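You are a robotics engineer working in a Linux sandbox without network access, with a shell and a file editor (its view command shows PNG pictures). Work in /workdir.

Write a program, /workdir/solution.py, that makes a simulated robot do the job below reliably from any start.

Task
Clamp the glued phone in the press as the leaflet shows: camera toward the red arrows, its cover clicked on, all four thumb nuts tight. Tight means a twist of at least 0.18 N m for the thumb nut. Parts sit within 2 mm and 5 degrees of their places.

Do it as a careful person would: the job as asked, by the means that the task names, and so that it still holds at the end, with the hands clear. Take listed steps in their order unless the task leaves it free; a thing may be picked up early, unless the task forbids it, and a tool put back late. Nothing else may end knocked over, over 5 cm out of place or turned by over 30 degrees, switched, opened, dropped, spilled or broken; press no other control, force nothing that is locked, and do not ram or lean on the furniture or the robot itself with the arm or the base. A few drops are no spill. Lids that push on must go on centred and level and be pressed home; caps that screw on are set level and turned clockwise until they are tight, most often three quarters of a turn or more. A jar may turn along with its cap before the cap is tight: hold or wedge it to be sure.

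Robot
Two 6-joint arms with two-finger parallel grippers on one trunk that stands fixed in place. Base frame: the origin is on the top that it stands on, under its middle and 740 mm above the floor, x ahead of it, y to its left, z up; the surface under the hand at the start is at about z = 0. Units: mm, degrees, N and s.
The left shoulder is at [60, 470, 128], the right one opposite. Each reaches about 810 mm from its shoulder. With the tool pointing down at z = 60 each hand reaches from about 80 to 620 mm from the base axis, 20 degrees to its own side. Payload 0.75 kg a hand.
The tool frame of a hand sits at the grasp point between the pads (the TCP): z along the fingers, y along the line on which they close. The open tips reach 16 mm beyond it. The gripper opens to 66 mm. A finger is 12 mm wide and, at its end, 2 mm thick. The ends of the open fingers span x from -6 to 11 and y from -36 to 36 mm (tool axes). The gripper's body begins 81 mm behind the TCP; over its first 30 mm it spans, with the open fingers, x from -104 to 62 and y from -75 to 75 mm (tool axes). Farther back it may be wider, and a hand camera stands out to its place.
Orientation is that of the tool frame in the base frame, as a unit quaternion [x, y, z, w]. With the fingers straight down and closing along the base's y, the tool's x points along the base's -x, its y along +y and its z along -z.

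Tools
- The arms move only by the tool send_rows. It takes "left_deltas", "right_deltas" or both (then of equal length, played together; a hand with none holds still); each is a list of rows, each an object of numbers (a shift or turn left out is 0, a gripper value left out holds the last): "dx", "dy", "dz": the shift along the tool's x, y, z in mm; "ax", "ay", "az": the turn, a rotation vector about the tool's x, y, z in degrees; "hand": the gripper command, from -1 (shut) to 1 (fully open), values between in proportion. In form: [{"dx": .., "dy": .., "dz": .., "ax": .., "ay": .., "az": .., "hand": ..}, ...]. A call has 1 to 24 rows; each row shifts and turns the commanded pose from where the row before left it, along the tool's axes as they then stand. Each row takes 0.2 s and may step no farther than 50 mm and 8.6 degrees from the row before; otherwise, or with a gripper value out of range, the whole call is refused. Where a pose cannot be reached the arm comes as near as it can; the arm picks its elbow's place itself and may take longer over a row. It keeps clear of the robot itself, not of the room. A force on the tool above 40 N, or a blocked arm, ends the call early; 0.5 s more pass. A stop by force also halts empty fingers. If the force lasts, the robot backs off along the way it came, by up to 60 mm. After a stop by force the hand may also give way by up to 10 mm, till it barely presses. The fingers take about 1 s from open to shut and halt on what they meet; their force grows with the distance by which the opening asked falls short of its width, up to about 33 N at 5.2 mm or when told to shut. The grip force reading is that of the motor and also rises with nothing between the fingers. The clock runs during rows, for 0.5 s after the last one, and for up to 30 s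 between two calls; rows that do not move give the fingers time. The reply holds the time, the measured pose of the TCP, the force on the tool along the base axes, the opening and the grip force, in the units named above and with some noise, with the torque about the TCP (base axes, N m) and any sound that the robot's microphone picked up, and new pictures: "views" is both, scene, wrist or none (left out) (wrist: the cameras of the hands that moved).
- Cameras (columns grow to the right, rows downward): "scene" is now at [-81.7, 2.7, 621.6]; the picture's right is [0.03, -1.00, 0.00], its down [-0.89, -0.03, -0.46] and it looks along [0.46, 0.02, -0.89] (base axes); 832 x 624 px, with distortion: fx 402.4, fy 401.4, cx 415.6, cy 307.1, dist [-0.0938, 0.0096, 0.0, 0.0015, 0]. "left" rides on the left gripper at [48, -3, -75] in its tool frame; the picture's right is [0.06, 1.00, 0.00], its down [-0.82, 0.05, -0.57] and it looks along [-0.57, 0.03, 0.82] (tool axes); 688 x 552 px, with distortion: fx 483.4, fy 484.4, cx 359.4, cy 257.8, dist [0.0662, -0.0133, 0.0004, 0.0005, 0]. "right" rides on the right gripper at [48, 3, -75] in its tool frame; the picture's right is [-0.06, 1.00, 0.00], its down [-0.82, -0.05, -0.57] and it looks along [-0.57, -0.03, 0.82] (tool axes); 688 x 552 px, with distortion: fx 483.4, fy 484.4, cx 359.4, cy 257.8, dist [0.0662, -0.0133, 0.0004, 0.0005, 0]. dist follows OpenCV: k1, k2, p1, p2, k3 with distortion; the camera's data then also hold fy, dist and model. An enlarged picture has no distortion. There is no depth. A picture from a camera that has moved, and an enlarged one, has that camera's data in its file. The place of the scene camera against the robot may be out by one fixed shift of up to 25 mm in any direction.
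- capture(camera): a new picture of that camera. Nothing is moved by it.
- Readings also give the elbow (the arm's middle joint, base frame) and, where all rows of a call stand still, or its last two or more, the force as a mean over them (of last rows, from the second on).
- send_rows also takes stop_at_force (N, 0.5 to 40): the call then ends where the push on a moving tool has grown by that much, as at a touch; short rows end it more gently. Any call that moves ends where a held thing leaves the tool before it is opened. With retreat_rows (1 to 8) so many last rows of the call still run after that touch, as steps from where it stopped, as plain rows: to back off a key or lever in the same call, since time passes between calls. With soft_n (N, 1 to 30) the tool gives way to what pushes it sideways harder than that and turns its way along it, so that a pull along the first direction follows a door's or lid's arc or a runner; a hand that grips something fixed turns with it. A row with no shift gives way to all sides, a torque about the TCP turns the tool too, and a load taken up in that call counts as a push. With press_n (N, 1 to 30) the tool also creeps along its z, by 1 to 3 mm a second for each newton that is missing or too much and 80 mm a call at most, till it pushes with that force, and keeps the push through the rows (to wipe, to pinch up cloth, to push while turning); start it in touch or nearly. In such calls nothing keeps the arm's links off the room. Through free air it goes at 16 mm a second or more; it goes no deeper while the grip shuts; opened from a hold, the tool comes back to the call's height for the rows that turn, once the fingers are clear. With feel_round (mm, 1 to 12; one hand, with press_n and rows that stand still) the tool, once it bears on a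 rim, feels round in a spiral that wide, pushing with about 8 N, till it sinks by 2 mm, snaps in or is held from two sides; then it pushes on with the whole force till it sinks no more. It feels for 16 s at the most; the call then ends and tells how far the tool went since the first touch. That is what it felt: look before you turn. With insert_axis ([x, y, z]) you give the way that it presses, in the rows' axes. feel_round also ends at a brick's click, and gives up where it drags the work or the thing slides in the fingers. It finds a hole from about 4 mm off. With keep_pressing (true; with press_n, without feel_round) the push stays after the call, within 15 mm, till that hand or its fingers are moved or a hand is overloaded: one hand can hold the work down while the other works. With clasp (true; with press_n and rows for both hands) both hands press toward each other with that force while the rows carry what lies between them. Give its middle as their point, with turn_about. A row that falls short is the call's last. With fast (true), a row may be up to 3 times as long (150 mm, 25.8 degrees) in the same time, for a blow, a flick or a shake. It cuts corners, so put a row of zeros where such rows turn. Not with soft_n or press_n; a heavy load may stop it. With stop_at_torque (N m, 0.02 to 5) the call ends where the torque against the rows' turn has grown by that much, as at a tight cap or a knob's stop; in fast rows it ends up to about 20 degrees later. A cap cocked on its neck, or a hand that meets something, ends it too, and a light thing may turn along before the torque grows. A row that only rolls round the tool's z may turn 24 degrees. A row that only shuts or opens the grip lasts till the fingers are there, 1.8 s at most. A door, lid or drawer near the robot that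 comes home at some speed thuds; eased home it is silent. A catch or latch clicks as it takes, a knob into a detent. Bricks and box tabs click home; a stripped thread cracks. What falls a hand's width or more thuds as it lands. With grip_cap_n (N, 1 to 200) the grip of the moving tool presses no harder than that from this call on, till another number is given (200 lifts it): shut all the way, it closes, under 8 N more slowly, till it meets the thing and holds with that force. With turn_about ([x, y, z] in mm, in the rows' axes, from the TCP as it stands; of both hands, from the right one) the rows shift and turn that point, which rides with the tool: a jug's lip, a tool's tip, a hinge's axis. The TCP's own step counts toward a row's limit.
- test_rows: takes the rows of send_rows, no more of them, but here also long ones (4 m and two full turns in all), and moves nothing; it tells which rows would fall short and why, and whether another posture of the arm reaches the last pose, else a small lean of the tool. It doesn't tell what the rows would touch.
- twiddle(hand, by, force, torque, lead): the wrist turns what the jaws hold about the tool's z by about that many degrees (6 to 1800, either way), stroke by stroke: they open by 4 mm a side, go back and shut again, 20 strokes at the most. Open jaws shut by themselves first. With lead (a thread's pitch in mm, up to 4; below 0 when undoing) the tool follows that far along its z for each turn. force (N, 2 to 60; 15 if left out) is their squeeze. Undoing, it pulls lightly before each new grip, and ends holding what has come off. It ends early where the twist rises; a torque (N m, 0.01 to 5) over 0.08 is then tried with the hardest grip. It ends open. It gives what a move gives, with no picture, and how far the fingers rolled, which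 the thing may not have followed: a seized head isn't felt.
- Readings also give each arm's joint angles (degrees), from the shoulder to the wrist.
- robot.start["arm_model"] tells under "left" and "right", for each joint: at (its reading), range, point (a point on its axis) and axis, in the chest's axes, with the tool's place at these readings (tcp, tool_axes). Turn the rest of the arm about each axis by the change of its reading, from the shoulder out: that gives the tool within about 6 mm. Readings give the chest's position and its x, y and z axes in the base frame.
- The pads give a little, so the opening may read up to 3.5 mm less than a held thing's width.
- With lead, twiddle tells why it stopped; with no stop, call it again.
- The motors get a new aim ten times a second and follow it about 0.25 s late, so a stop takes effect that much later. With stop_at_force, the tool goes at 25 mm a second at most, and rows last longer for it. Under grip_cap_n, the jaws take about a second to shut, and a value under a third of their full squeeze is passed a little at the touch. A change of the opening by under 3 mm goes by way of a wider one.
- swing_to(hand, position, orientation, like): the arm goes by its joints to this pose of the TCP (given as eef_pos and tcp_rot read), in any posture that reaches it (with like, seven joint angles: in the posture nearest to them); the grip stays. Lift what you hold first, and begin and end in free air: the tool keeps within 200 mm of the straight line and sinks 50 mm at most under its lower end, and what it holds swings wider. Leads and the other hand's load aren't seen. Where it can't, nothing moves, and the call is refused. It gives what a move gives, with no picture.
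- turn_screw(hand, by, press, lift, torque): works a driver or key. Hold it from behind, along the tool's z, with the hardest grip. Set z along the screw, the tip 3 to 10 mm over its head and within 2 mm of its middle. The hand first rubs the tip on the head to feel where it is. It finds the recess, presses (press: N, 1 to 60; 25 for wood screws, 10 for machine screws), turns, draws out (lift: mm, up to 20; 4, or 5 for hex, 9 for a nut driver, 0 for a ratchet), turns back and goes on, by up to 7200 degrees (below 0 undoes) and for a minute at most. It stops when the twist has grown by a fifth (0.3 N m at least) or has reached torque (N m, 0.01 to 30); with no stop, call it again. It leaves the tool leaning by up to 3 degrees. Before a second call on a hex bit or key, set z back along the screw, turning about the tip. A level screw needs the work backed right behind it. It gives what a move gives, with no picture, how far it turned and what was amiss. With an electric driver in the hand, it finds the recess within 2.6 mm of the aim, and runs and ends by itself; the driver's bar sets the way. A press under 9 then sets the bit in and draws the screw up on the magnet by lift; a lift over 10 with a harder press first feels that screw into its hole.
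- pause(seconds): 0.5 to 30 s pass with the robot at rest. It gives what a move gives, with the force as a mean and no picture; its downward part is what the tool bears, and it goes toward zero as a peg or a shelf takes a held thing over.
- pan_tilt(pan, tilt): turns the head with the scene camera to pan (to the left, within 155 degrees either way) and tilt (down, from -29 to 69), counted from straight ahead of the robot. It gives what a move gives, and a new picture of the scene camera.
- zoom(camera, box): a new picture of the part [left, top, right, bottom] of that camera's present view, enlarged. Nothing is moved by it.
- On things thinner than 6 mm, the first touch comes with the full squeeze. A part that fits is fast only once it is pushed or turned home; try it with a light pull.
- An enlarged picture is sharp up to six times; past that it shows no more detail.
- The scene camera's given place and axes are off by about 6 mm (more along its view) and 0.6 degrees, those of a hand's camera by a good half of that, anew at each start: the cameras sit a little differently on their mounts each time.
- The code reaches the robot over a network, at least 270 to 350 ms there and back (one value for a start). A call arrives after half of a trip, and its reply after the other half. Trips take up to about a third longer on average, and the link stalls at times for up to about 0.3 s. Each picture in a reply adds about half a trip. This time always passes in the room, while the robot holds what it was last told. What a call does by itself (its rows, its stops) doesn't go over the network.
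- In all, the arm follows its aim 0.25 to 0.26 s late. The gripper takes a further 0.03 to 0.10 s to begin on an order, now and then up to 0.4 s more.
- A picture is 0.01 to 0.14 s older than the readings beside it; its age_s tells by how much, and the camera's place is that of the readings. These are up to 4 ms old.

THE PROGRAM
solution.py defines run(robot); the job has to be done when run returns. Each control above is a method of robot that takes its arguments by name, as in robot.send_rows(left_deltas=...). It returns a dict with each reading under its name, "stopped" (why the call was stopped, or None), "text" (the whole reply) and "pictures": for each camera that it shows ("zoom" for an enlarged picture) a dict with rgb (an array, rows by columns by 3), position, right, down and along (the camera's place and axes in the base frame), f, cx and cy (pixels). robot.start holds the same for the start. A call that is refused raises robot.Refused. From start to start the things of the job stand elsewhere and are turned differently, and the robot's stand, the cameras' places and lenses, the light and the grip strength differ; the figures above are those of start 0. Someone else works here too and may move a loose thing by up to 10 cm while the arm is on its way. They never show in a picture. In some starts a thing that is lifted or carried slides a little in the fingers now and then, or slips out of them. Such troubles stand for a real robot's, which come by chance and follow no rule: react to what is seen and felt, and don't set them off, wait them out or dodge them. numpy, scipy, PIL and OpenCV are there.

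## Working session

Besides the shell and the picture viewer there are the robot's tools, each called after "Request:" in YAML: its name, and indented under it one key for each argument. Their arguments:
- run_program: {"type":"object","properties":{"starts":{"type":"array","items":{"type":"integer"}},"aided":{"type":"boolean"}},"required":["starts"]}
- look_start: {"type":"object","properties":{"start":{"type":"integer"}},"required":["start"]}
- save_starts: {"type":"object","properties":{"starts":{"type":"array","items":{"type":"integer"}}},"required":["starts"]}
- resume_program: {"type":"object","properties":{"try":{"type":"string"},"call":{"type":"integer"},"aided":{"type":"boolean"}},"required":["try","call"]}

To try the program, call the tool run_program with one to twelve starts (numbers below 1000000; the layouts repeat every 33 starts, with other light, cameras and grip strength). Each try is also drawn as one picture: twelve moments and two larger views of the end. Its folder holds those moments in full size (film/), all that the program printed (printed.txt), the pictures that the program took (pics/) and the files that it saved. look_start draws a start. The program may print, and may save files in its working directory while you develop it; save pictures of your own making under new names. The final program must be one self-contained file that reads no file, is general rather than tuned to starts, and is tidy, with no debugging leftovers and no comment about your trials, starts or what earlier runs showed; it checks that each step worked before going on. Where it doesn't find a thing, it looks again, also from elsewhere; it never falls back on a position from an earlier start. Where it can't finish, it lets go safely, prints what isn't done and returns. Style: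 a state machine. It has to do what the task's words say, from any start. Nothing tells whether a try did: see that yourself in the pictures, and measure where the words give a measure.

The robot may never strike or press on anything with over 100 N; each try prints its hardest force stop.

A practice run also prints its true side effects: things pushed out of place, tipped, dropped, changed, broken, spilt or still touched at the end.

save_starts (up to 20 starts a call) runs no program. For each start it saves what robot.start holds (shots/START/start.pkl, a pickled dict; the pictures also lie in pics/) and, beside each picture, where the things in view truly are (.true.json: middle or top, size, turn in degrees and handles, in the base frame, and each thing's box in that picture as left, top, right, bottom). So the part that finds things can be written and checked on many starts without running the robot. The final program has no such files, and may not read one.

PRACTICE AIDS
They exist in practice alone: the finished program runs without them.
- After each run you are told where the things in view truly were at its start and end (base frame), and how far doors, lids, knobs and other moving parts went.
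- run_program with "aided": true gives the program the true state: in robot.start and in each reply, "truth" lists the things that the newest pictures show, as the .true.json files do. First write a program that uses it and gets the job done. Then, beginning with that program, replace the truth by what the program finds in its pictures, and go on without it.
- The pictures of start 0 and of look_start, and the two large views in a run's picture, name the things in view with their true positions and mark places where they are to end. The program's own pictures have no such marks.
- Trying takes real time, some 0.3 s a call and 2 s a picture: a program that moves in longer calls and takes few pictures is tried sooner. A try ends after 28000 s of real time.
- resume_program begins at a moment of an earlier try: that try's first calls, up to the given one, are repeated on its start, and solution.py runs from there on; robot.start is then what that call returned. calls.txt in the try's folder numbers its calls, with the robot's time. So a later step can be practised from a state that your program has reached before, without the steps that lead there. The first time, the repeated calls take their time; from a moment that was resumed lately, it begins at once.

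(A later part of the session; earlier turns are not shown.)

Request:
run_program:
  starts: [136,200,201,202,203,204,205,206,207,208,209,210]

```text
start 136: the program ran to its end; ended at 1626 s after 747 calls; force stops 0; side effects: none; picture: runs/031_start136/film.png
truly, at the start (base frame, mm): green press pad middle [263.0, 117.0, 17.0], turned -90.0 degrees; glued phone middle [407.0, 117.0, 18.0], turned -90.0 degrees; orange press pad middle [466.0, 239.0, 11.0], turned 77.0 degrees; press bar middle [313.0, -229.0, 11.0], turned -76.0 degrees; press bar middle [445.0, -211.0, 11.0], turned -90.0 degrees; stop sleeve middle [183.0, -204.0, 12.0], turned -83.0 degrees; buffer ring middle [425.0, -119.0, 10.0], turned 150.0 degrees; stop sleeve middle [238.0, -252.0, 18.0], turned 176.0 degrees; buffer ring middle [427.0, -385.0, 4.0], turned -171.0 degrees; stop sleeve middle [158.0, -351.0, 12.0], turned 121.0 degrees; buffer ring middle [181.0, 10.0, 7.0], turned 162.0 degrees; stop sleeve middle [198.0, -254.0, 18.0], turned 31.0 degrees; buffer ring middle [93.0, -103.0, 4.0], turned 76.0 degrees; white phone cover middle [263.0, 220.0, 15.0], turned -90.0 degrees; thumb nut middle [88.0, -341.0, 7.0], turned 173.0 degrees; thumb nut middle [119.0, -162.0, 7.0], turned -102.0 degrees
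truly, at the end (base frame, mm): green press pad middle [310.0, -26.0, 19.0], turned 90.0 degrees; glued phone middle [310.0, -25.0, 26.0], turned -90.0 degrees; orange press pad middle [309.0, -26.0, 35.0], turned 89.0 degrees; press bar middle [274.0, -26.0, 46.0], turned -91.0 degrees; press bar middle [345.0, -26.0, 46.0], turned 90.0 degrees; stop sleeve middle [275.0, 22.0, 28.0], turned 149.0 degrees; buffer ring middle [345.0, -74.0, 55.0], turned -174.0 degrees; stop sleeve middle [345.0, 21.0, 28.0], turned 38.0 degrees; buffer ring middle [274.0, -74.0, 55.0], turned -124.0 degrees; stop sleeve middle [274.0, -74.0, 28.0], turned -8.0 degrees; buffer ring middle [275.0, 22.0, 55.0], turned -162.0 degrees; stop sleeve middle [345.0, -74.0, 28.0], turned -39.0 degrees; buffer ring middle [345.0, 21.0, 55.0], turned 111.0 degrees; white phone cover middle [310.0, -25.0, 30.0], turned -91.0 degrees; thumb nut middle [274.0, -74.0, 66.0], turned 15.0 degrees; thumb nut middle [275.0, 22.0, 66.0], turned 167.0 degrees
Setback in fetch: the ring does not lie as it was seen.
Done: the phone is clamped and all four nuts are tight.

start 200: the program ran to its end; ended at 1500 s after 683 calls; force stops 0; side effects: none; picture: runs/031_start200/film.png
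truly, at the start (base frame, mm): green press pad middle [263.0, 167.0, 17.0], turned -90.0 degrees; glued phone middle [407.0, 167.0, 18.0], turned -90.0 degrees; orange press pad middle [422.0, 264.0, 11.0], turned -54.0 degrees; press bar middle [389.0, -161.0, 11.0], turned -90.0 degrees; press bar middle [445.0, -161.0, 11.0], turned -90.0 degrees; stop sleeve middle [419.0, -45.0, 18.0], turned 0.0 degrees; buffer ring middle [213.0, -264.0, 10.0], turned -73.0 degrees; stop sleeve middle [412.0, -16.0, 18.0], turned -93.0 degrees; buffer ring middle [127.0, -258.0, 4.0], turned 76.0 degrees; stop sleeve middle [267.0, -174.0, 18.0], turned -136.0 degrees; buffer ring middle [109.0, -111.0, 4.0], turned 112.0 degrees; stop sleeve middle [194.0, -21.0, 18.0], turned -123.0 degrees; buffer ring middle [137.0, -207.0, 4.0], turned -80.0 degrees; white phone cover middle [263.0, 270.0, 15.0], turned -90.0 degrees; thumb nut middle [139.0, 175.0, 7.0], turned 87.0 degrees; thumb nut middle [351.0, -71.0, 13.0], turned -174.0 degrees
truly, at the end (base frame, mm): green press pad middle [309.0, 24.0, 19.0], turned -91.0 degrees; glued phone middle [310.0, 23.0, 26.0], turned -91.0 degrees; orange press pad middle [308.0, 25.0, 35.0], turned -91.0 degrees; press bar middle [274.0, 24.0, 46.0], turned -92.0 degrees; press bar middle [344.0, 24.0, 46.0], turned -91.0 degrees; stop sleeve middle [343.0, -25.0, 28.0], turned 32.0 degrees; buffer ring middle [273.0, -24.0, 55.0], turned 63.0 degrees; stop sleeve middle [275.0, 72.0, 28.0], turned 68.0 degrees; buffer ring middle [344.0, -24.0, 55.0], turned 180.0 degrees; stop sleeve middle [273.0, -24.0, 28.0], turned -144.0 degrees; buffer ring middle [275.0, 72.0, 55.0], turned 141.0 degrees; stop sleeve middle [346.0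, 71.0, 28.0], turned -122.0 degrees; buffer ring middle [346.0, 71.0, 55.0], turned -78.0 degrees; white phone cover middle [310.0, 23.0, 30.0], turned -91.0 degrees; thumb nut middle [275.0, 73.0, 66.0], turned 77.0 degrees; thumb nut middle [345.0, 71.0, 66.0], turned 166.0 degrees
Setback in fetch: the bar does not lie as it was seen.
Done: the phone is clamped and all four nuts are tight.

start 201: the program ran to its end; ended at 1676 s after 803 calls; force stops 0; side effects: none; picture: runs/031_start201/film.png
truly, at the start (base frame, mm): green press pad middle [263.0, 167.0, 17.0], turned -90.0 degrees; glued phone middle [407.0, 167.0, 18.0], turned -90.0 degrees; orange press pad middle [431.0, 314.0, 11.0], turned -123.0 degrees; press bar middle [386.0, -128.0, 11.0], turned -100.0 degrees; press bar middle [445.0, -161.0, 11.0], turned -90.0 degrees; stop sleeve middle [183.0, -300.0, 12.0], turned 87.0 degrees; buffer ring middle [257.0, -179.0, 10.0], turned 26.0 degrees; stop sleeve middle [157.0, 125.0, 12.0], turned 148.0 degrees; buffer ring middle [468.0, 2.0, 10.0], turned -148.0 degrees; stop sleeve middle [202.0, 7.0, 18.0], turned -28.0 degrees; buffer ring middle [318.0, -128.0, 10.0], turned -143.0 degrees; stop sleeve middle [479.0, -214.0, 18.0], turned 180.0 degrees; buffer ring middle [93.0, -137.0, 4.0], turned 85.0 degrees; white phone cover middle [263.0, 270.0, 15.0], turned -90.0 degrees; thumb nut middle [336.0, -209.0, 13.0], turned 19.0 degrees; thumb nut middle [423.0, 27.0, 13.0], turned 69.0 degrees
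truly, at the end (base frame, mm): green press pad middle [309.0, 26.0, 19.0], turned -91.0 degrees; glued phone middle [310.0, 25.0, 26.0], turned -91.0 degrees; orange press pad middle [309.0, 26.0, 35.0], turned -91.0 degrees; press bar middle [344.0, 24.0, 46.0], turned -92.0 degrees; press bar middle [274.0, 26.0, 46.0], turned -92.0 degrees; stop sleeve middle [273.0, -22.0, 28.0], turned 8.0 degrees; buffer ring middle [273.0, -22.0, 55.0], turned 74.0 degrees; stop sleeve middle [276.0, 74.0, 28.0], turned 158.0 degrees; buffer ring middle [276.0, 74.0, 55.0], turned -163.0 degrees; stop sleeve middle [346.0, 73.0, 28.0], turned -41.0 degrees; buffer ring middle [346.0, 72.0, 55.0], turned -131.0 degrees; stop sleeve middle [344.0, -23.0, 28.0], turned -108.0 degrees; buffer ring middle [343.0, -23.0, 55.0], turned 68.0 degrees; white phone cover middle [310.0, 25.0, 30.0], turned -92.0 degrees; thumb nut middle [343.0, -23.0, 66.0], turned 60.0 degrees; thumb nut middle [276.0, 74.0, 66.0], turned 30.0 degrees
Setback in insert: the right arm stopped: stopped in row 9 (right hand): the held thing left the tool; the commanded pose is now the measured one.
Done: the phone is clamped and all four nuts are tight.

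start 202: the program ran to its end; ended at 1643 s after 808 calls; force stops 0; side effects: none; picture: runs/031_start202/film.png
truly, at the start (base frame, mm): green press pad middle [263.0, 117.0, 17.0], turned -90.0 degrees; glued phone middle [407.0, 117.0, 18.0], turned -90.0 degrees; orange press pad middle [466.0, 239.0, 11.0], turned 77.0 degrees; press bar middle [313.0, -229.0, 11.0], turned -76.0 degrees; press bar middle [445.0, -211.0, 11.0], turned -90.0 degrees; stop sleeve middle [183.0, -204.0, 12.0], turned -83.0 degrees; buffer ring middle [425.0, -119.0, 10.0], turned 150.0 degrees; stop sleeve middle [238.0, -252.0, 18.0], turned 176.0 degrees; buffer ring middle [427.0, -385.0, 4.0], turned -171.0 degrees; stop sleeve middle [158.0, -351.0, 12.0], turned 121.0 degrees; buffer ring middle [181.0, 10.0, 7.0], turned 162.0 degrees; stop sleeve middle [198.0, -254.0, 18.0], turned 31.0 degrees; buffer ring middle [93.0, -103.0, 4.0], turned 76.0 degrees; white phone cover middle [263.0, 220.0, 15.0], turned -90.0 degrees; thumb nut middle [88.0, -341.0, 7.0], turned 173.0 degrees; thumb nut middle [119.0, -162.0, 7.0], turned -102.0 degrees
truly, at the end (base frame, mm): green press pad middle [309.0, -25.0, 19.0], turned -90.0 degrees; glued phone middle [310.0, -25.0, 26.0], turned -90.0 degrees; orange press pad middle [309.0, -26.0, 35.0], turned 90.0 degrees; press bar middle [274.0, -26.0, 46.0], turned -91.0 degrees; press bar middle [344.0, -26.0, 46.0], turned -90.0 degrees; stop sleeve middle [274.0, 23.0, 28.0], turned -164.0 degrees; buffer ring middle [345.0, -74.0, 55.0], turned 176.0 degrees; stop sleeve middle [345.0, 22.0, 28.0], turned 33.0 degrees; buffer ring middle [273.0, -73.0, 55.0], turned -140.0 degrees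; stop sleeve middle [274.0, -74.0, 28.0], turned 5.0 degrees; buffer ring middle [275.0, 22.0, 55.0], turned -124.0 degrees; stop sleeve middle [344.0, -74.0, 28.0], turned -39.0 degrees; buffer ring middle [345.0, 22.0, 55.0], turned 112.0 degrees; white phone cover middle [310.0, -25.0, 30.0], turned -89.0 degrees; thumb nut middle [274.0, -73.0, 66.0], turned 2.0 degrees; thumb nut middle [275.0, 23.0, 66.0], turned 173.0 degrees
Setback in insert: the left arm stopped: stopped in row 9 (left hand): the held thing left the tool; the commanded pose is now the measured one.
Setback in insert: the left arm stopped: stopped in row 8 (left hand): the held thing left the tool; the commanded pose is now the measured one.
Done: the phone is clamped and all four nuts are tight.

start 203: the program ran to its end; ended at 1570 s after 789 calls; force stops 0; side effects: none; picture: runs/031_start203/film.png
truly, at the start (base frame, mm): green press pad middle [263.0, 167.0, 17.0], turned -90.0 degrees; glued phone middle [407.0, 167.0, 18.0], turned -90.0 degrees; orange press pad middle [383.0, 290.0, 11.0], turned 2.0 degrees; press bar middle [389.0, -161.0, 11.0], turned -90.0 degrees; press bar middle [445.0, -161.0, 11.0], turned -90.0 degrees; stop sleeve middle [182.0, -99.0, 12.0], turned -135.0 degrees; buffer ring middle [130.0, -155.0, 4.0], turned -36.0 degrees; stop sleeve middle [210.0, -342.0, 12.0], turned -129.0 degrees; buffer ring middle [459.0, 22.0, 10.0], turned -174.0 degrees; stop sleeve middle [172.0, -154.0, 7.0], turned -90.0 degrees; buffer ring middle [86.0, -86.0, 4.0], turned -150.0 degrees; stop sleeve middle [192.0, 8.0, 18.0], turned 176.0 degrees; buffer ring middle [427.0, -43.0, 10.0], turned 16.0 degrees; white phone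 cover middle [263.0, 270.0, 15.0], turned -90.0 degrees; thumb nut middle [66.0, -203.0, 7.0], turned 58.0 degrees; thumb nut middle [135.0, -57.0, 7.0], turned -28.0 degrees
truly, at the end (base frame, mm): green press pad middle [311.0, 25.0, 19.0], turned -91.0 degrees; glued phone middle [310.0, 24.0, 26.0], turned -91.0 degrees; orange press pad middle [310.0, 26.0, 35.0], turned 89.0 degrees; press bar middle [346.0, 25.0, 46.0], turned -91.0 degrees; press bar middle [275.0, 26.0, 46.0], turned -91.0 degrees; stop sleeve middle [346.0, 73.0, 28.0], turned -141.0 degrees; buffer ring middle [274.0, -22.0, 55.0], turned -41.0 degrees; stop sleeve middle [275.0, -23.0, 28.0], turned 156.0 degrees; buffer ring middle [276.0, 74.0, 55.0], turned 170.0 degrees; stop sleeve middle [345.0, -23.0, 28.0], turned -128.0 degrees; buffer ring middle [345.0, -23.0, 55.0], turned -171.0 degrees; stop sleeve middle [276.0, 74.0, 28.0], turned -175.0 degrees; buffer ring middle [347.0, 72.0, 55.0], turned 50.0 degrees; white phone cover middle [310.0, 24.0, 30.0], turned -91.0 degrees; thumb nut middle [275.0, -23.0, 66.0], turned 18.0 degrees; thumb nut middle [276.0, 73.0, 66.0], turned -38.0 degrees
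Setback in fetch: the sleeve does not lie as it was seen.
Done: the phone is clamped and all four nuts are tight.

start 204: the program ran to its end; ended at 1454 s after 684 calls; force stops 0; side effects: none; picture: runs/031_start204/film.png
truly, at the start (base frame, mm): green press pad middle [263.0, 217.0, 17.0], turned -90.0 degrees; glued phone middle [407.0, 217.0, 18.0], turned -90.0 degrees; orange press pad middle [433.0, 360.0, 11.0], turned -83.0 degrees; press bar middle [389.0, -111.0, 11.0], turned -90.0 degrees; press bar middle [445.0, -111.0, 11.0], turned -90.0 degrees; stop sleeve middle [157.0, -116.0, 12.0], turned 4.0 degrees; buffer ring middle [426.0, 32.0, 10.0], turned 41.0 degrees; stop sleeve middle [303.0, -116.0, 18.0], turned 109.0 degrees; buffer ring middle [177.0, -58.0, 4.0], turned -134.0 degrees; stop sleeve middle [464.0, 59.0, 18.0], turned -21.0 degrees; buffer ring middle [117.0, -80.0, 4.0], turned 81.0 degrees; stop sleeve middle [53.0, -215.0, 12.0], turned 175.0 degrees; buffer ring middle [380.0, -201.0, 10.0], turned 123.0 degrees; white phone cover middle [263.0, 320.0, 15.0], turned -90.0 degrees; thumb nut middle [112.0, 157.0, 7.0], turned -127.0 degrees; thumb nut middle [72.0, -99.0, 7.0], turned -26.0 degrees
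truly, at the end (base frame, mm): green press pad middle [309.0, 77.0, 19.0], turned -91.0 degrees; glued phone middle [310.0, 76.0, 26.0], turned -91.0 degrees; orange press pad middle [309.0, 77.0, 35.0], turned -91.0 degrees; press bar middle [345.0, 76.0, 46.0], turned -91.0 degrees; press bar middle [274.0, 78.0, 46.0], turned -91.0 degrees; stop sleeve middle [345.0, 124.0, 28.0], turned -2.0 degrees; buffer ring middle [275.0, 125.0, 55.0], turned 29.0 degrees; stop sleeve middle [343.0, 29.0, 28.0], turned 164.0 degrees; buffer ring middle [345.0, 124.0, 55.0], turned 154.0 degrees; stop sleeve middle [275.0, 125.0, 28.0], turned -39.0 degrees; buffer ring middle [344.0, 29.0, 55.0], turned 107.0 degrees; stop sleeve middle [273.0, 29.0, 28.0], turned 40.0 degrees; buffer ring middle [273.0, 29.0, 55.0], turned 129.0 degrees; white phone cover middle [310.0, 76.0, 30.0], turned -91.0 degrees; thumb nut middle [275.0, 125.0, 66.0], turned -126.0 degrees; thumb nut middle [344.0, 28.0, 66.0], turned -58.0 degrees
Setback in fetch: the sleeve does not lie as it was seen.
Setback in fetch: the right arm stopped: a row was out of reach.
Done: the phone is clamped and all four nuts are tight.

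start 205: the program ran to its end; ended at 1383 s after 666 calls; force stops 0; side effects: none; picture: runs/031_start205/film.png
truly, at the start (base frame, mm): green press pad middle [263.0, 167.0, 17.0], turned -90.0 degrees; glued phone middle [407.0, 167.0, 18.0], turned -90.0 degrees; orange press pad middle [492.0, 311.0, 10.0], turned -105.0 degrees; press bar middle [389.0, -161.0, 11.0], turned -90.0 degrees; press bar middle [445.0, -161.0, 11.0], turned -90.0 degrees; stop sleeve middle [144.0, -106.0, 12.0], turned -58.0 degrees; buffer ring middle [466.0, -45.0, 10.0], turned -25.0 degrees; stop sleeve middle [212.0, -241.0, 18.0], turned 79.0 degrees; buffer ring middle [449.0, 32.0, 10.0], turned 58.0 degrees; stop sleeve middle [445.0, -254.0, 18.0], turned -174.0 degrees; buffer ring middle [89.0, -180.0, 4.0], turned -106.0 degrees; stop sleeve middle [181.0, -180.0, 12.0], turned -170.0 degrees; buffer ring middle [238.0, -134.0, 10.0], turned -38.0 degrees; white phone cover middle [263.0, 270.0, 15.0], turned -90.0 degrees; thumb nut middle [281.0, -70.0, 13.0], turned -89.0 degrees; thumb nut middle [151.0, 52.0, 7.0], turned 42.0 degrees
truly, at the end (base frame, mm): green press pad middle [309.0, 25.0, 19.0], turned -91.0 degrees; glued phone middle [309.0, 25.0, 26.0], turned -91.0 degrees; orange press pad middle [309.0, 25.0, 35.0], turned -91.0 degrees; press bar middle [344.0, 24.0, 46.0], turned -91.0 degrees; press bar middle [274.0, 27.0, 46.0], turned -92.0 degrees; stop sleeve middle [275.0, 74.0, 28.0], turned -37.0 degrees; buffer ring middle [345.0, 72.0, 55.0], turned 13.0 degrees; stop sleeve middle [343.0, -23.0, 28.0], turned 95.0 degrees; buffer ring middle [275.0, 74.0, 55.0], turned 44.0 degrees; stop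 sleeve middle [273.0, -22.0, 28.0], turned -140.0 degrees; buffer ring middle [273.0, -22.0, 55.0], turned -126.0 degrees; stop sleeve middle [346.0, 72.0, 28.0], turned -165.0 degrees; buffer ring middle [343.0, -24.0, 55.0], turned 13.0 degrees; white phone cover middle [309.0, 25.0, 30.0], turned -91.0 degrees; thumb nut middle [345.0, 73.0, 66.0], turned -129.0 degrees; thumb nut middle [275.0, 74.0, 66.0], turned 27.0 degrees
Done: the phone is clamped and all four nuts are tight.

start 206: the program ran to its end; ended at 1548 s after 761 calls; force stops 0; side effects: none; picture: runs/031_start206/film.png
truly, at the start (base frame, mm): green press pad middle [263.0, 167.0, 17.0], turned -90.0 degrees; glued phone middle [407.0, 167.0, 18.0], turned -90.0 degrees; orange press pad middle [432.0, 283.0, 11.0], turned -133.0 degrees; press bar middle [389.0, -161.0, 11.0], turned -90.0 degrees; press bar middle [260.0, -155.0, 11.0], turned 176.0 degrees; stop sleeve middle [138.0, -161.0, 12.0], turned -37.0 degrees; buffer ring middle [270.0, -262.0, 10.0], turned -87.0 degrees; stop sleeve middle [223.0, -98.0, 18.0], turned -111.0 degrees; buffer ring middle [449.0, 95.0, 10.0], turned -60.0 degrees; stop sleeve middle [153.0, -78.0, 12.0], turned -159.0 degrees; buffer ring middle [181.0, -250.0, 4.0], turned -156.0 degrees; stop sleeve middle [77.0, -264.0, 12.0], turned 116.0 degrees; buffer ring middle [548.0, -232.0, 4.0], turned -130.0 degrees; white phone cover middle [263.0, 270.0, 15.0], turned -90.0 degrees; thumb nut middle [462.0, -288.0, 7.0], turned -179.0 degrees; thumb nut middle [198.0, 21.0, 13.0], turned 19.0 degrees
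truly, at the end (base frame, mm): green press pad middle [310.0, 25.0, 19.0], turned -91.0 degrees; glued phone middle [310.0, 24.0, 26.0], turned -91.0 degrees; orange press pad middle [310.0, 24.0, 35.0], turned -91.0 degrees; press bar middle [274.0, 24.0, 46.0], turned -91.0 degrees; press bar middle [345.0, 23.0, 46.0], turned -92.0 degrees; stop sleeve middle [344.0, -24.0, 28.0], turned -40.0 degrees; buffer ring middle [274.0, -23.0, 55.0], turned -85.0 degrees; stop sleeve middle [346.0, 72.0, 28.0], turned -99.0 degrees; buffer ring middle [276.0, 73.0, 55.0], turned -75.0 degrees; stop sleeve middle [275.0, 73.0, 28.0], turned -139.0 degrees; buffer ring middle [344.0, -24.0, 55.0], turned -91.0 degrees; stop sleeve middle [274.0, -23.0, 28.0], turned -144.0 degrees; buffer ring middle [346.0, 72.0, 55.0], turned -70.0 degrees; white phone cover middle [310.0, 24.0, 30.0], turned -91.0 degrees; thumb nut middle [344.0, -24.0, 66.0], turned 143.0 degrees; thumb nut middle [346.0, 72.0, 66.0], turned 6.0 degrees
Setback in insert: the left arm stopped: stopped in row 15 (left hand): the held thing left the tool; the commanded pose is now the measured one.
Done: the phone is clamped and all four nuts are tight.

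start 207: the program ran to its end; ended at 1482 s after 716 calls; force stops 0; side effects: none; picture: runs/031_start207/film.png
truly, at the start (base frame, mm): green press pad middle [263.0, 167.0, 17.0], turned -90.0 degrees; glued phone middle [407.0, 167.0, 18.0], turned -90.0 degrees; orange press pad middle [436.0, 303.0, 11.0], turned -101.0 degrees; press bar middle [399.0, -180.0, 11.0], turned -95.0 degrees; press bar middle [445.0, -161.0, 11.0], turned -90.0 degrees; stop sleeve middle [268.0, -118.0, 18.0], turned -148.0 degrees; buffer ring middle [94.0, -141.0, 4.0], turned 25.0 degrees; stop sleeve middle [124.0, -19.0, 12.0], turned -97.0 degrees; buffer ring middle [73.0, -194.0, 4.0], turned -95.0 degrees; stop sleeve middle [180.0, 87.0, 12.0], turned 72.0 degrees; buffer ring middle [119.0, -293.0, 4.0], turned -125.0 degrees; stop sleeve middle [157.0, -40.0, 12.0], turned 152.0 degrees; buffer ring middle [333.0, -140.0, 10.0], turned 141.0 degrees; white phone cover middle [263.0, 270.0, 15.0], turned -90.0 degrees; thumb nut middle [418.0, 46.0, 13.0], turned -171.0 degrees; thumb nut middle [429.0, -48.0, 13.0], turned -112.0 degrees
truly, at the end (base frame, mm): green press pad middle [309.0, 26.0, 19.0], turned -90.0 degrees; glued phone middle [309.0, 26.0, 26.0], turned -91.0 degrees; orange press pad middle [309.0, 26.0, 35.0], turned -90.0 degrees; press bar middle [274.0, 26.0, 46.0], turned -91.0 degrees; press bar middle [344.0, 25.0, 46.0], turned -91.0 degrees; stop sleeve middle [274.0, -21.0, 28.0], turned -144.0 degrees; buffer ring middle [275.0, 75.0, 55.0], turned -149.0 degrees; stop sleeve middle [345.0, 73.0, 28.0], turned -80.0 degrees; buffer ring middle [344.0, -23.0, 55.0], turned -114.0 degrees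; stop sleeve middle [274.0, 75.0, 28.0], turned 99.0 degrees; buffer ring middle [274.0, -22.0, 55.0], turned 97.0 degrees; stop sleeve middle [344.0, -23.0, 28.0], turned 142.0 degrees; buffer ring middle [345.0, 73.0, 55.0], turned 164.0 degrees; white phone cover middle [309.0, 26.0, 30.0], turned -91.0 degrees; thumb nut middle [275.0, 74.0, 66.0], turned 147.0 degrees; thumb nut middle [345.0, 74.0, 66.0], turned -73.0 degrees
Setback in fetch: the ring does not lie as it was seen.
Setback in insert: the right arm stopped: stopped in row 7 (right hand): the held thing left the tool; the commanded pose is now the measured one.
Done: the phone is clamped and all four nuts are tight.

start 208: the program ran to its end; ended at 1680 s after 796 calls; force stops 0; side effects: none; picture: runs/031_start208/film.png
truly, at the start (base frame, mm): green press pad middle [263.0, 167.0, 17.0], turned -90.0 degrees; glued phone middle [407.0, 167.0, 18.0], turned -90.0 degrees; orange press pad middle [428.0, 332.0, 10.0], turned -91.0 degrees; press bar middle [389.0, -161.0, 11.0], turned -90.0 degrees; press bar middle [445.0, -161.0, 11.0], turned -90.0 degrees; stop sleeve middle [352.0, -153.0, 18.0], turned 91.0 degrees; buffer ring middle [257.0, -124.0, 10.0], turned 38.0 degrees; stop sleeve middle [144.0, 159.0, 12.0], turned -8.0 degrees; buffer ring middle [80.0, -2.0, 4.0], turned -145.0 degrees; stop sleeve middle [313.0, -200.0, 18.0], turned 106.0 degrees; buffer ring middle [161.0, 73.0, 4.0], turned 163.0 degrees; stop sleeve middle [172.0, -84.0, 12.0], turned -8.0 degrees; buffer ring middle [446.0, -250.0, 10.0], turned 35.0 degrees; white phone cover middle [263.0, 270.0, 15.0], turned -90.0 degrees; thumb nut middle [402.0, -247.0,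 13.0], turned 88.0 degrees; thumb nut middle [188.0, -274.0, 10.0], turned 67.0 degrees
truly, at the end (base frame, mm): green press pad middle [310.0, 24.0, 19.0], turned -91.0 degrees; glued phone middle [310.0, 24.0, 26.0], turned -91.0 degrees; orange press pad middle [309.0, 25.0, 35.0], turned -91.0 degrees; press bar middle [344.0, 25.0, 46.0], turned -92.0 degrees; press bar middle [274.0, 25.0, 46.0], turned -92.0 degrees; stop sleeve middle [344.0, -24.0, 28.0], turned 124.0 degrees; buffer ring middle [343.0, -23.0, 55.0], turned 78.0 degrees; stop sleeve middle [275.0, 74.0, 28.0], turned 6.0 degrees; buffer ring middle [346.0, 72.0, 55.0], turned 154.0 degrees; stop sleeve middle [273.0, -23.0, 28.0], turned 122.0 degrees; buffer ring middle [276.0, 73.0, 55.0], turned -173.0 degrees; stop sleeve middle [346.0, 72.0, 28.0], turned -9.0 degrees; buffer ring middle [273.0, -22.0, 55.0], turned 134.0 degrees; white phone cover middle [310.0, 24.0, 30.0], turned -91.0 degrees; thumb nut middle [344.0, -24.0, 66.0], turned 149.0 degrees; thumb nut middle [274.0, -22.0, 66.0], turned -135.0 degrees
Setback in fetch: the sleeve does not lie as it was seen.
Setback in insert: the right arm stopped: stopped in row 10 (right hand): the held thing left the tool; the commanded pose is now the measured one.
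Done: the phone is clamped and all four nuts are tight.

start 209: the program ran to its end; ended at 1490 s after 675 calls; force stops 0; side effects: none; picture: runs/031_start209/film.png
truly, at the start (base frame, mm): green press pad middle [263.0, 167.0, 17.0], turned -90.0 degrees; glued phone middle [407.0, 167.0, 18.0], turned -90.0 degrees; orange press pad middle [372.0, 279.0, 11.0], turned -11.0 degrees; press bar middle [389.0, -161.0, 11.0], turned -90.0 degrees; press bar middle [445.0, -161.0, 11.0], turned -90.0 degrees; stop sleeve middle [227.0, -161.0, 18.0], turned -87.0 degrees; buffer ring middle [180.0, -155.0, 4.0], turned 171.0 degrees; stop sleeve middle [289.0, 117.0, 18.0], turned -90.0 degrees; buffer ring middle [92.0, -85.0, 4.0], turned -177.0 degrees; stop sleeve middle [194.0, 9.0, 18.0], turned -9.0 degrees; buffer ring middle [437.0, -322.0, 4.0], turned -165.0 degrees; stop sleeve middle [217.0, -121.0, 18.0], turned -44.0 degrees; buffer ring middle [129.0, -57.0, 4.0], turned -107.0 degrees; white phone cover middle [263.0, 270.0, 15.0], turned -90.0 degrees; thumb nut middle [443.0, -17.0, 13.0], turned 155.0 degrees; thumb nut middle [286.0, -89.0, 13.0], turned 87.0 degrees
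truly, at the end (base frame, mm): green press pad middle [310.0, 25.0, 19.0], turned -90.0 degrees; glued phone middle [310.0, 24.0, 26.0], turned -90.0 degrees; orange press pad middle [309.0, 25.0, 35.0], turned 90.0 degrees; press bar middle [345.0, 25.0, 46.0], turned -91.0 degrees; press bar middle [274.0, 24.0, 46.0], turned -91.0 degrees; stop sleeve middle [274.0, -23.0, 28.0], turned -98.0 degrees; buffer ring middle [344.0, -24.0, 55.0], turned -100.0 degrees; stop sleeve middle [275.0, 73.0, 28.0], turned -85.0 degrees; buffer ring middle [346.0, 73.0, 55.0], turned -134.0 degrees; stop sleeve middle [345.0, 73.0, 28.0], turned -7.0 degrees; buffer ring middle [274.0, -23.0, 55.0], turned -120.0 degrees; stop sleeve middle [344.0, -23.0, 28.0], turned -37.0 degrees; buffer ring middle [275.0, 73.0, 55.0], turned -84.0 degrees; white phone cover middle [310.0, 24.0, 30.0], turned -90.0 degrees; thumb nut middle [345.0, 73.0, 66.0], turned 161.0 degrees; thumb nut middle [345.0, -23.0, 66.0], turned 78.0 degrees
Done: the phone is clamped and all four nuts are tight.

start 210: the program ran to its end; ended at 2902 s after 1449 calls; force stops 0; side effects: none; picture: runs/031_start210/film.png
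truly, at the start (base frame, mm): green press pad middle [263.0, 217.0, 17.0], turned -90.0 degrees; glued phone middle [407.0, 217.0, 18.0], turned -90.0 degrees; orange press pad middle [425.0, 378.0, 11.0], turned -107.0 degrees; press bar middle [389.0, -111.0, 11.0], turned -90.0 degrees; press bar middle [449.0, -157.0, 11.0], turned -106.0 degrees; stop sleeve middle [451.0, -16.0, 18.0], turned -97.0 degrees; buffer ring middle [445.0, 135.0, 10.0], turned 34.0 degrees; stop sleeve middle [260.0, -63.0, 18.0], turned 115.0 degrees; buffer ring middle [83.0, -112.0, 4.0], turned 139.0 degrees; stop sleeve middle [279.0, -148.0, 18.0], turned 169.0 degrees; buffer ring middle [430.0, -61.0, 10.0], turned -78.0 degrees; stop sleeve middle [125.0, 161.0, 12.0], turned 31.0 degrees; buffer ring middle [184.0, -91.0, 8.0], turned -11.0 degrees; white phone cover middle [263.0, 320.0, 15.0], turned -90.0 degrees; thumb nut middle [283.0, -205.0, 13.0], turned 58.0 degrees; thumb nut middle [431.0, 45.0, 13.0], turned 68.0 degrees
truly, at the end (base frame, mm): green press pad middle [310.0, 76.0, 19.0], turned -90.0 degrees; glued phone middle [311.0, 76.0, 26.0], turned -90.0 degrees; orange press pad middle [310.0, 76.0, 35.0], turned -90.0 degrees; press bar middle [345.0, 75.0, 46.0], turned -90.0 degrees; press bar middle [275.0, 77.0, 46.0], turned -90.0 degrees; stop sleeve middle [345.0, 124.0, 28.0], turned -71.0 degrees; buffer ring middle [275.0, 124.0, 55.0], turned 19.0 degrees; stop sleeve middle [345.0, 28.0, 28.0], turned 138.0 degrees; buffer ring middle [275.0, 28.0, 55.0], turned 125.0 degrees; stop sleeve middle [274.0, 28.0, 28.0], turned 172.0 degrees; stop sleeve middle [276.0, 124.0, 28.0], turned 52.0 degrees; white phone cover middle [311.0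, 76.0, 30.0], turned -90.0 degrees; thumb nut middle [303.0, 24.0, 23.0], turned 30.0 degrees; thumb nut middle [275.0, 124.0, 66.0], turned 33.0 degrees; thumb nut middle [345.0, 124.0, 66.0], turned -56.0 degrees; thumb nut middle [345.0, 28.0, 66.0], turned 84.0 degrees
Setback in run_down: the nut does not come down.
Setback in run_down: the nut does not sit in its place.
Setback in search: no nut that can be taken is to be seen.
Setback in search: no nut that can be taken is to be seen.
Setback in search: no nut that can be taken is to be seen.
Setback in search: no nut that can be taken is to be seen.
Setback in search: no nut that can be taken is to be seen.
Setback in search: no nut that can be taken is to be seen.
Setback in search: no nut that can be taken is to be seen.
Setback in search: no nut that can be taken is to be seen.
Setback in search: no nut that can be taken is to be seen.
Setback in search: no nut that can be taken is to be seen.
Setback in search: no nut that can be taken is to be seen.
Setback in search: no nut that can be taken is to be seen.
Setback in search: no nut that can be taken is to be seen.
Not done: nut not in place, nut not tight.
```

```bash
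cd /workdir && cmp solution.py dev/solution_031.py && echo same && ls runs | tail -15 && ls runs/031_start210 && ls runs/031_start210/pics | wc -l && cat runs/031_start210/printed.txt | tail -60
```

```text
same
030_start158
030_start163
030_start65
031_start136
031_start200
031_start201
031_start202
031_start203
031_start204
031_start205
031_start206
031_start207
031_start208
031_start209
031_start210
calls.txt
film
film.png
pics
printed.txt
solution.py
1276
Setback in run_down: the nut does not come down.
Setback in run_down: the nut does not sit in its place.
Setback in search: no nut that can be taken is to be seen.
Setback in search: no nut that can be taken is to be seen.
Setback in search: no nut that can be taken is to be seen.
Setback in search: no nut that can be taken is to be seen.
Setback in search: no nut that can be taken is to be seen.
Setback in search: no nut that can be taken is to be seen.
Setback in search: no nut that can be taken is to be seen.
Setback in search: no nut that can be taken is to be seen.
Setback in search: no nut that can be taken is to be seen.
Setback in search: no nut that can be taken is to be seen.
Setback in search: no nut that can be taken is to be seen.
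Setback in search: no nut that can be taken is to be seen.
Setback in search: no nut that can be taken is to be seen.
Not done: nut not in place, nut not tight.
```

View /workdir/runs/031_start210/film.png

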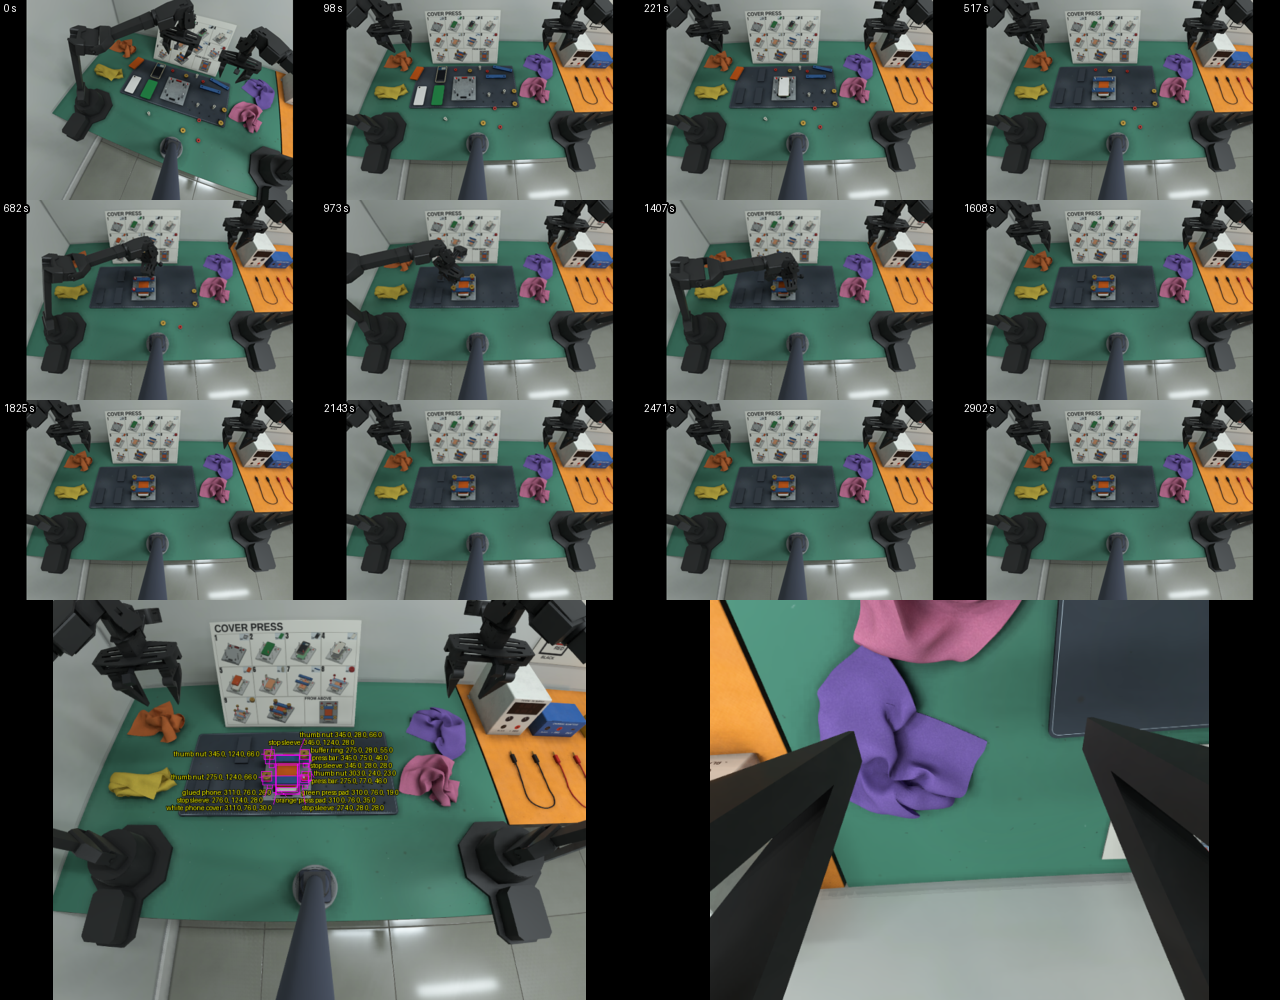

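```bash
cd /workdir && wc -l runs/031_start210/calls.txt && head -5 runs/031_start210/calls.txt | cut -c1-300 && grep -n "twiddle\|stop_at_torque" runs/031_start210/calls.txt | cut -c1-220 | head -120
```

```text
1449 runs/031_start210/calls.txt
1 1.3 s send_rows
2 2.3 s swing_to
3 4.8 s send_rows
4 6.2 s send_rows
5 7.2 s swing_to
```

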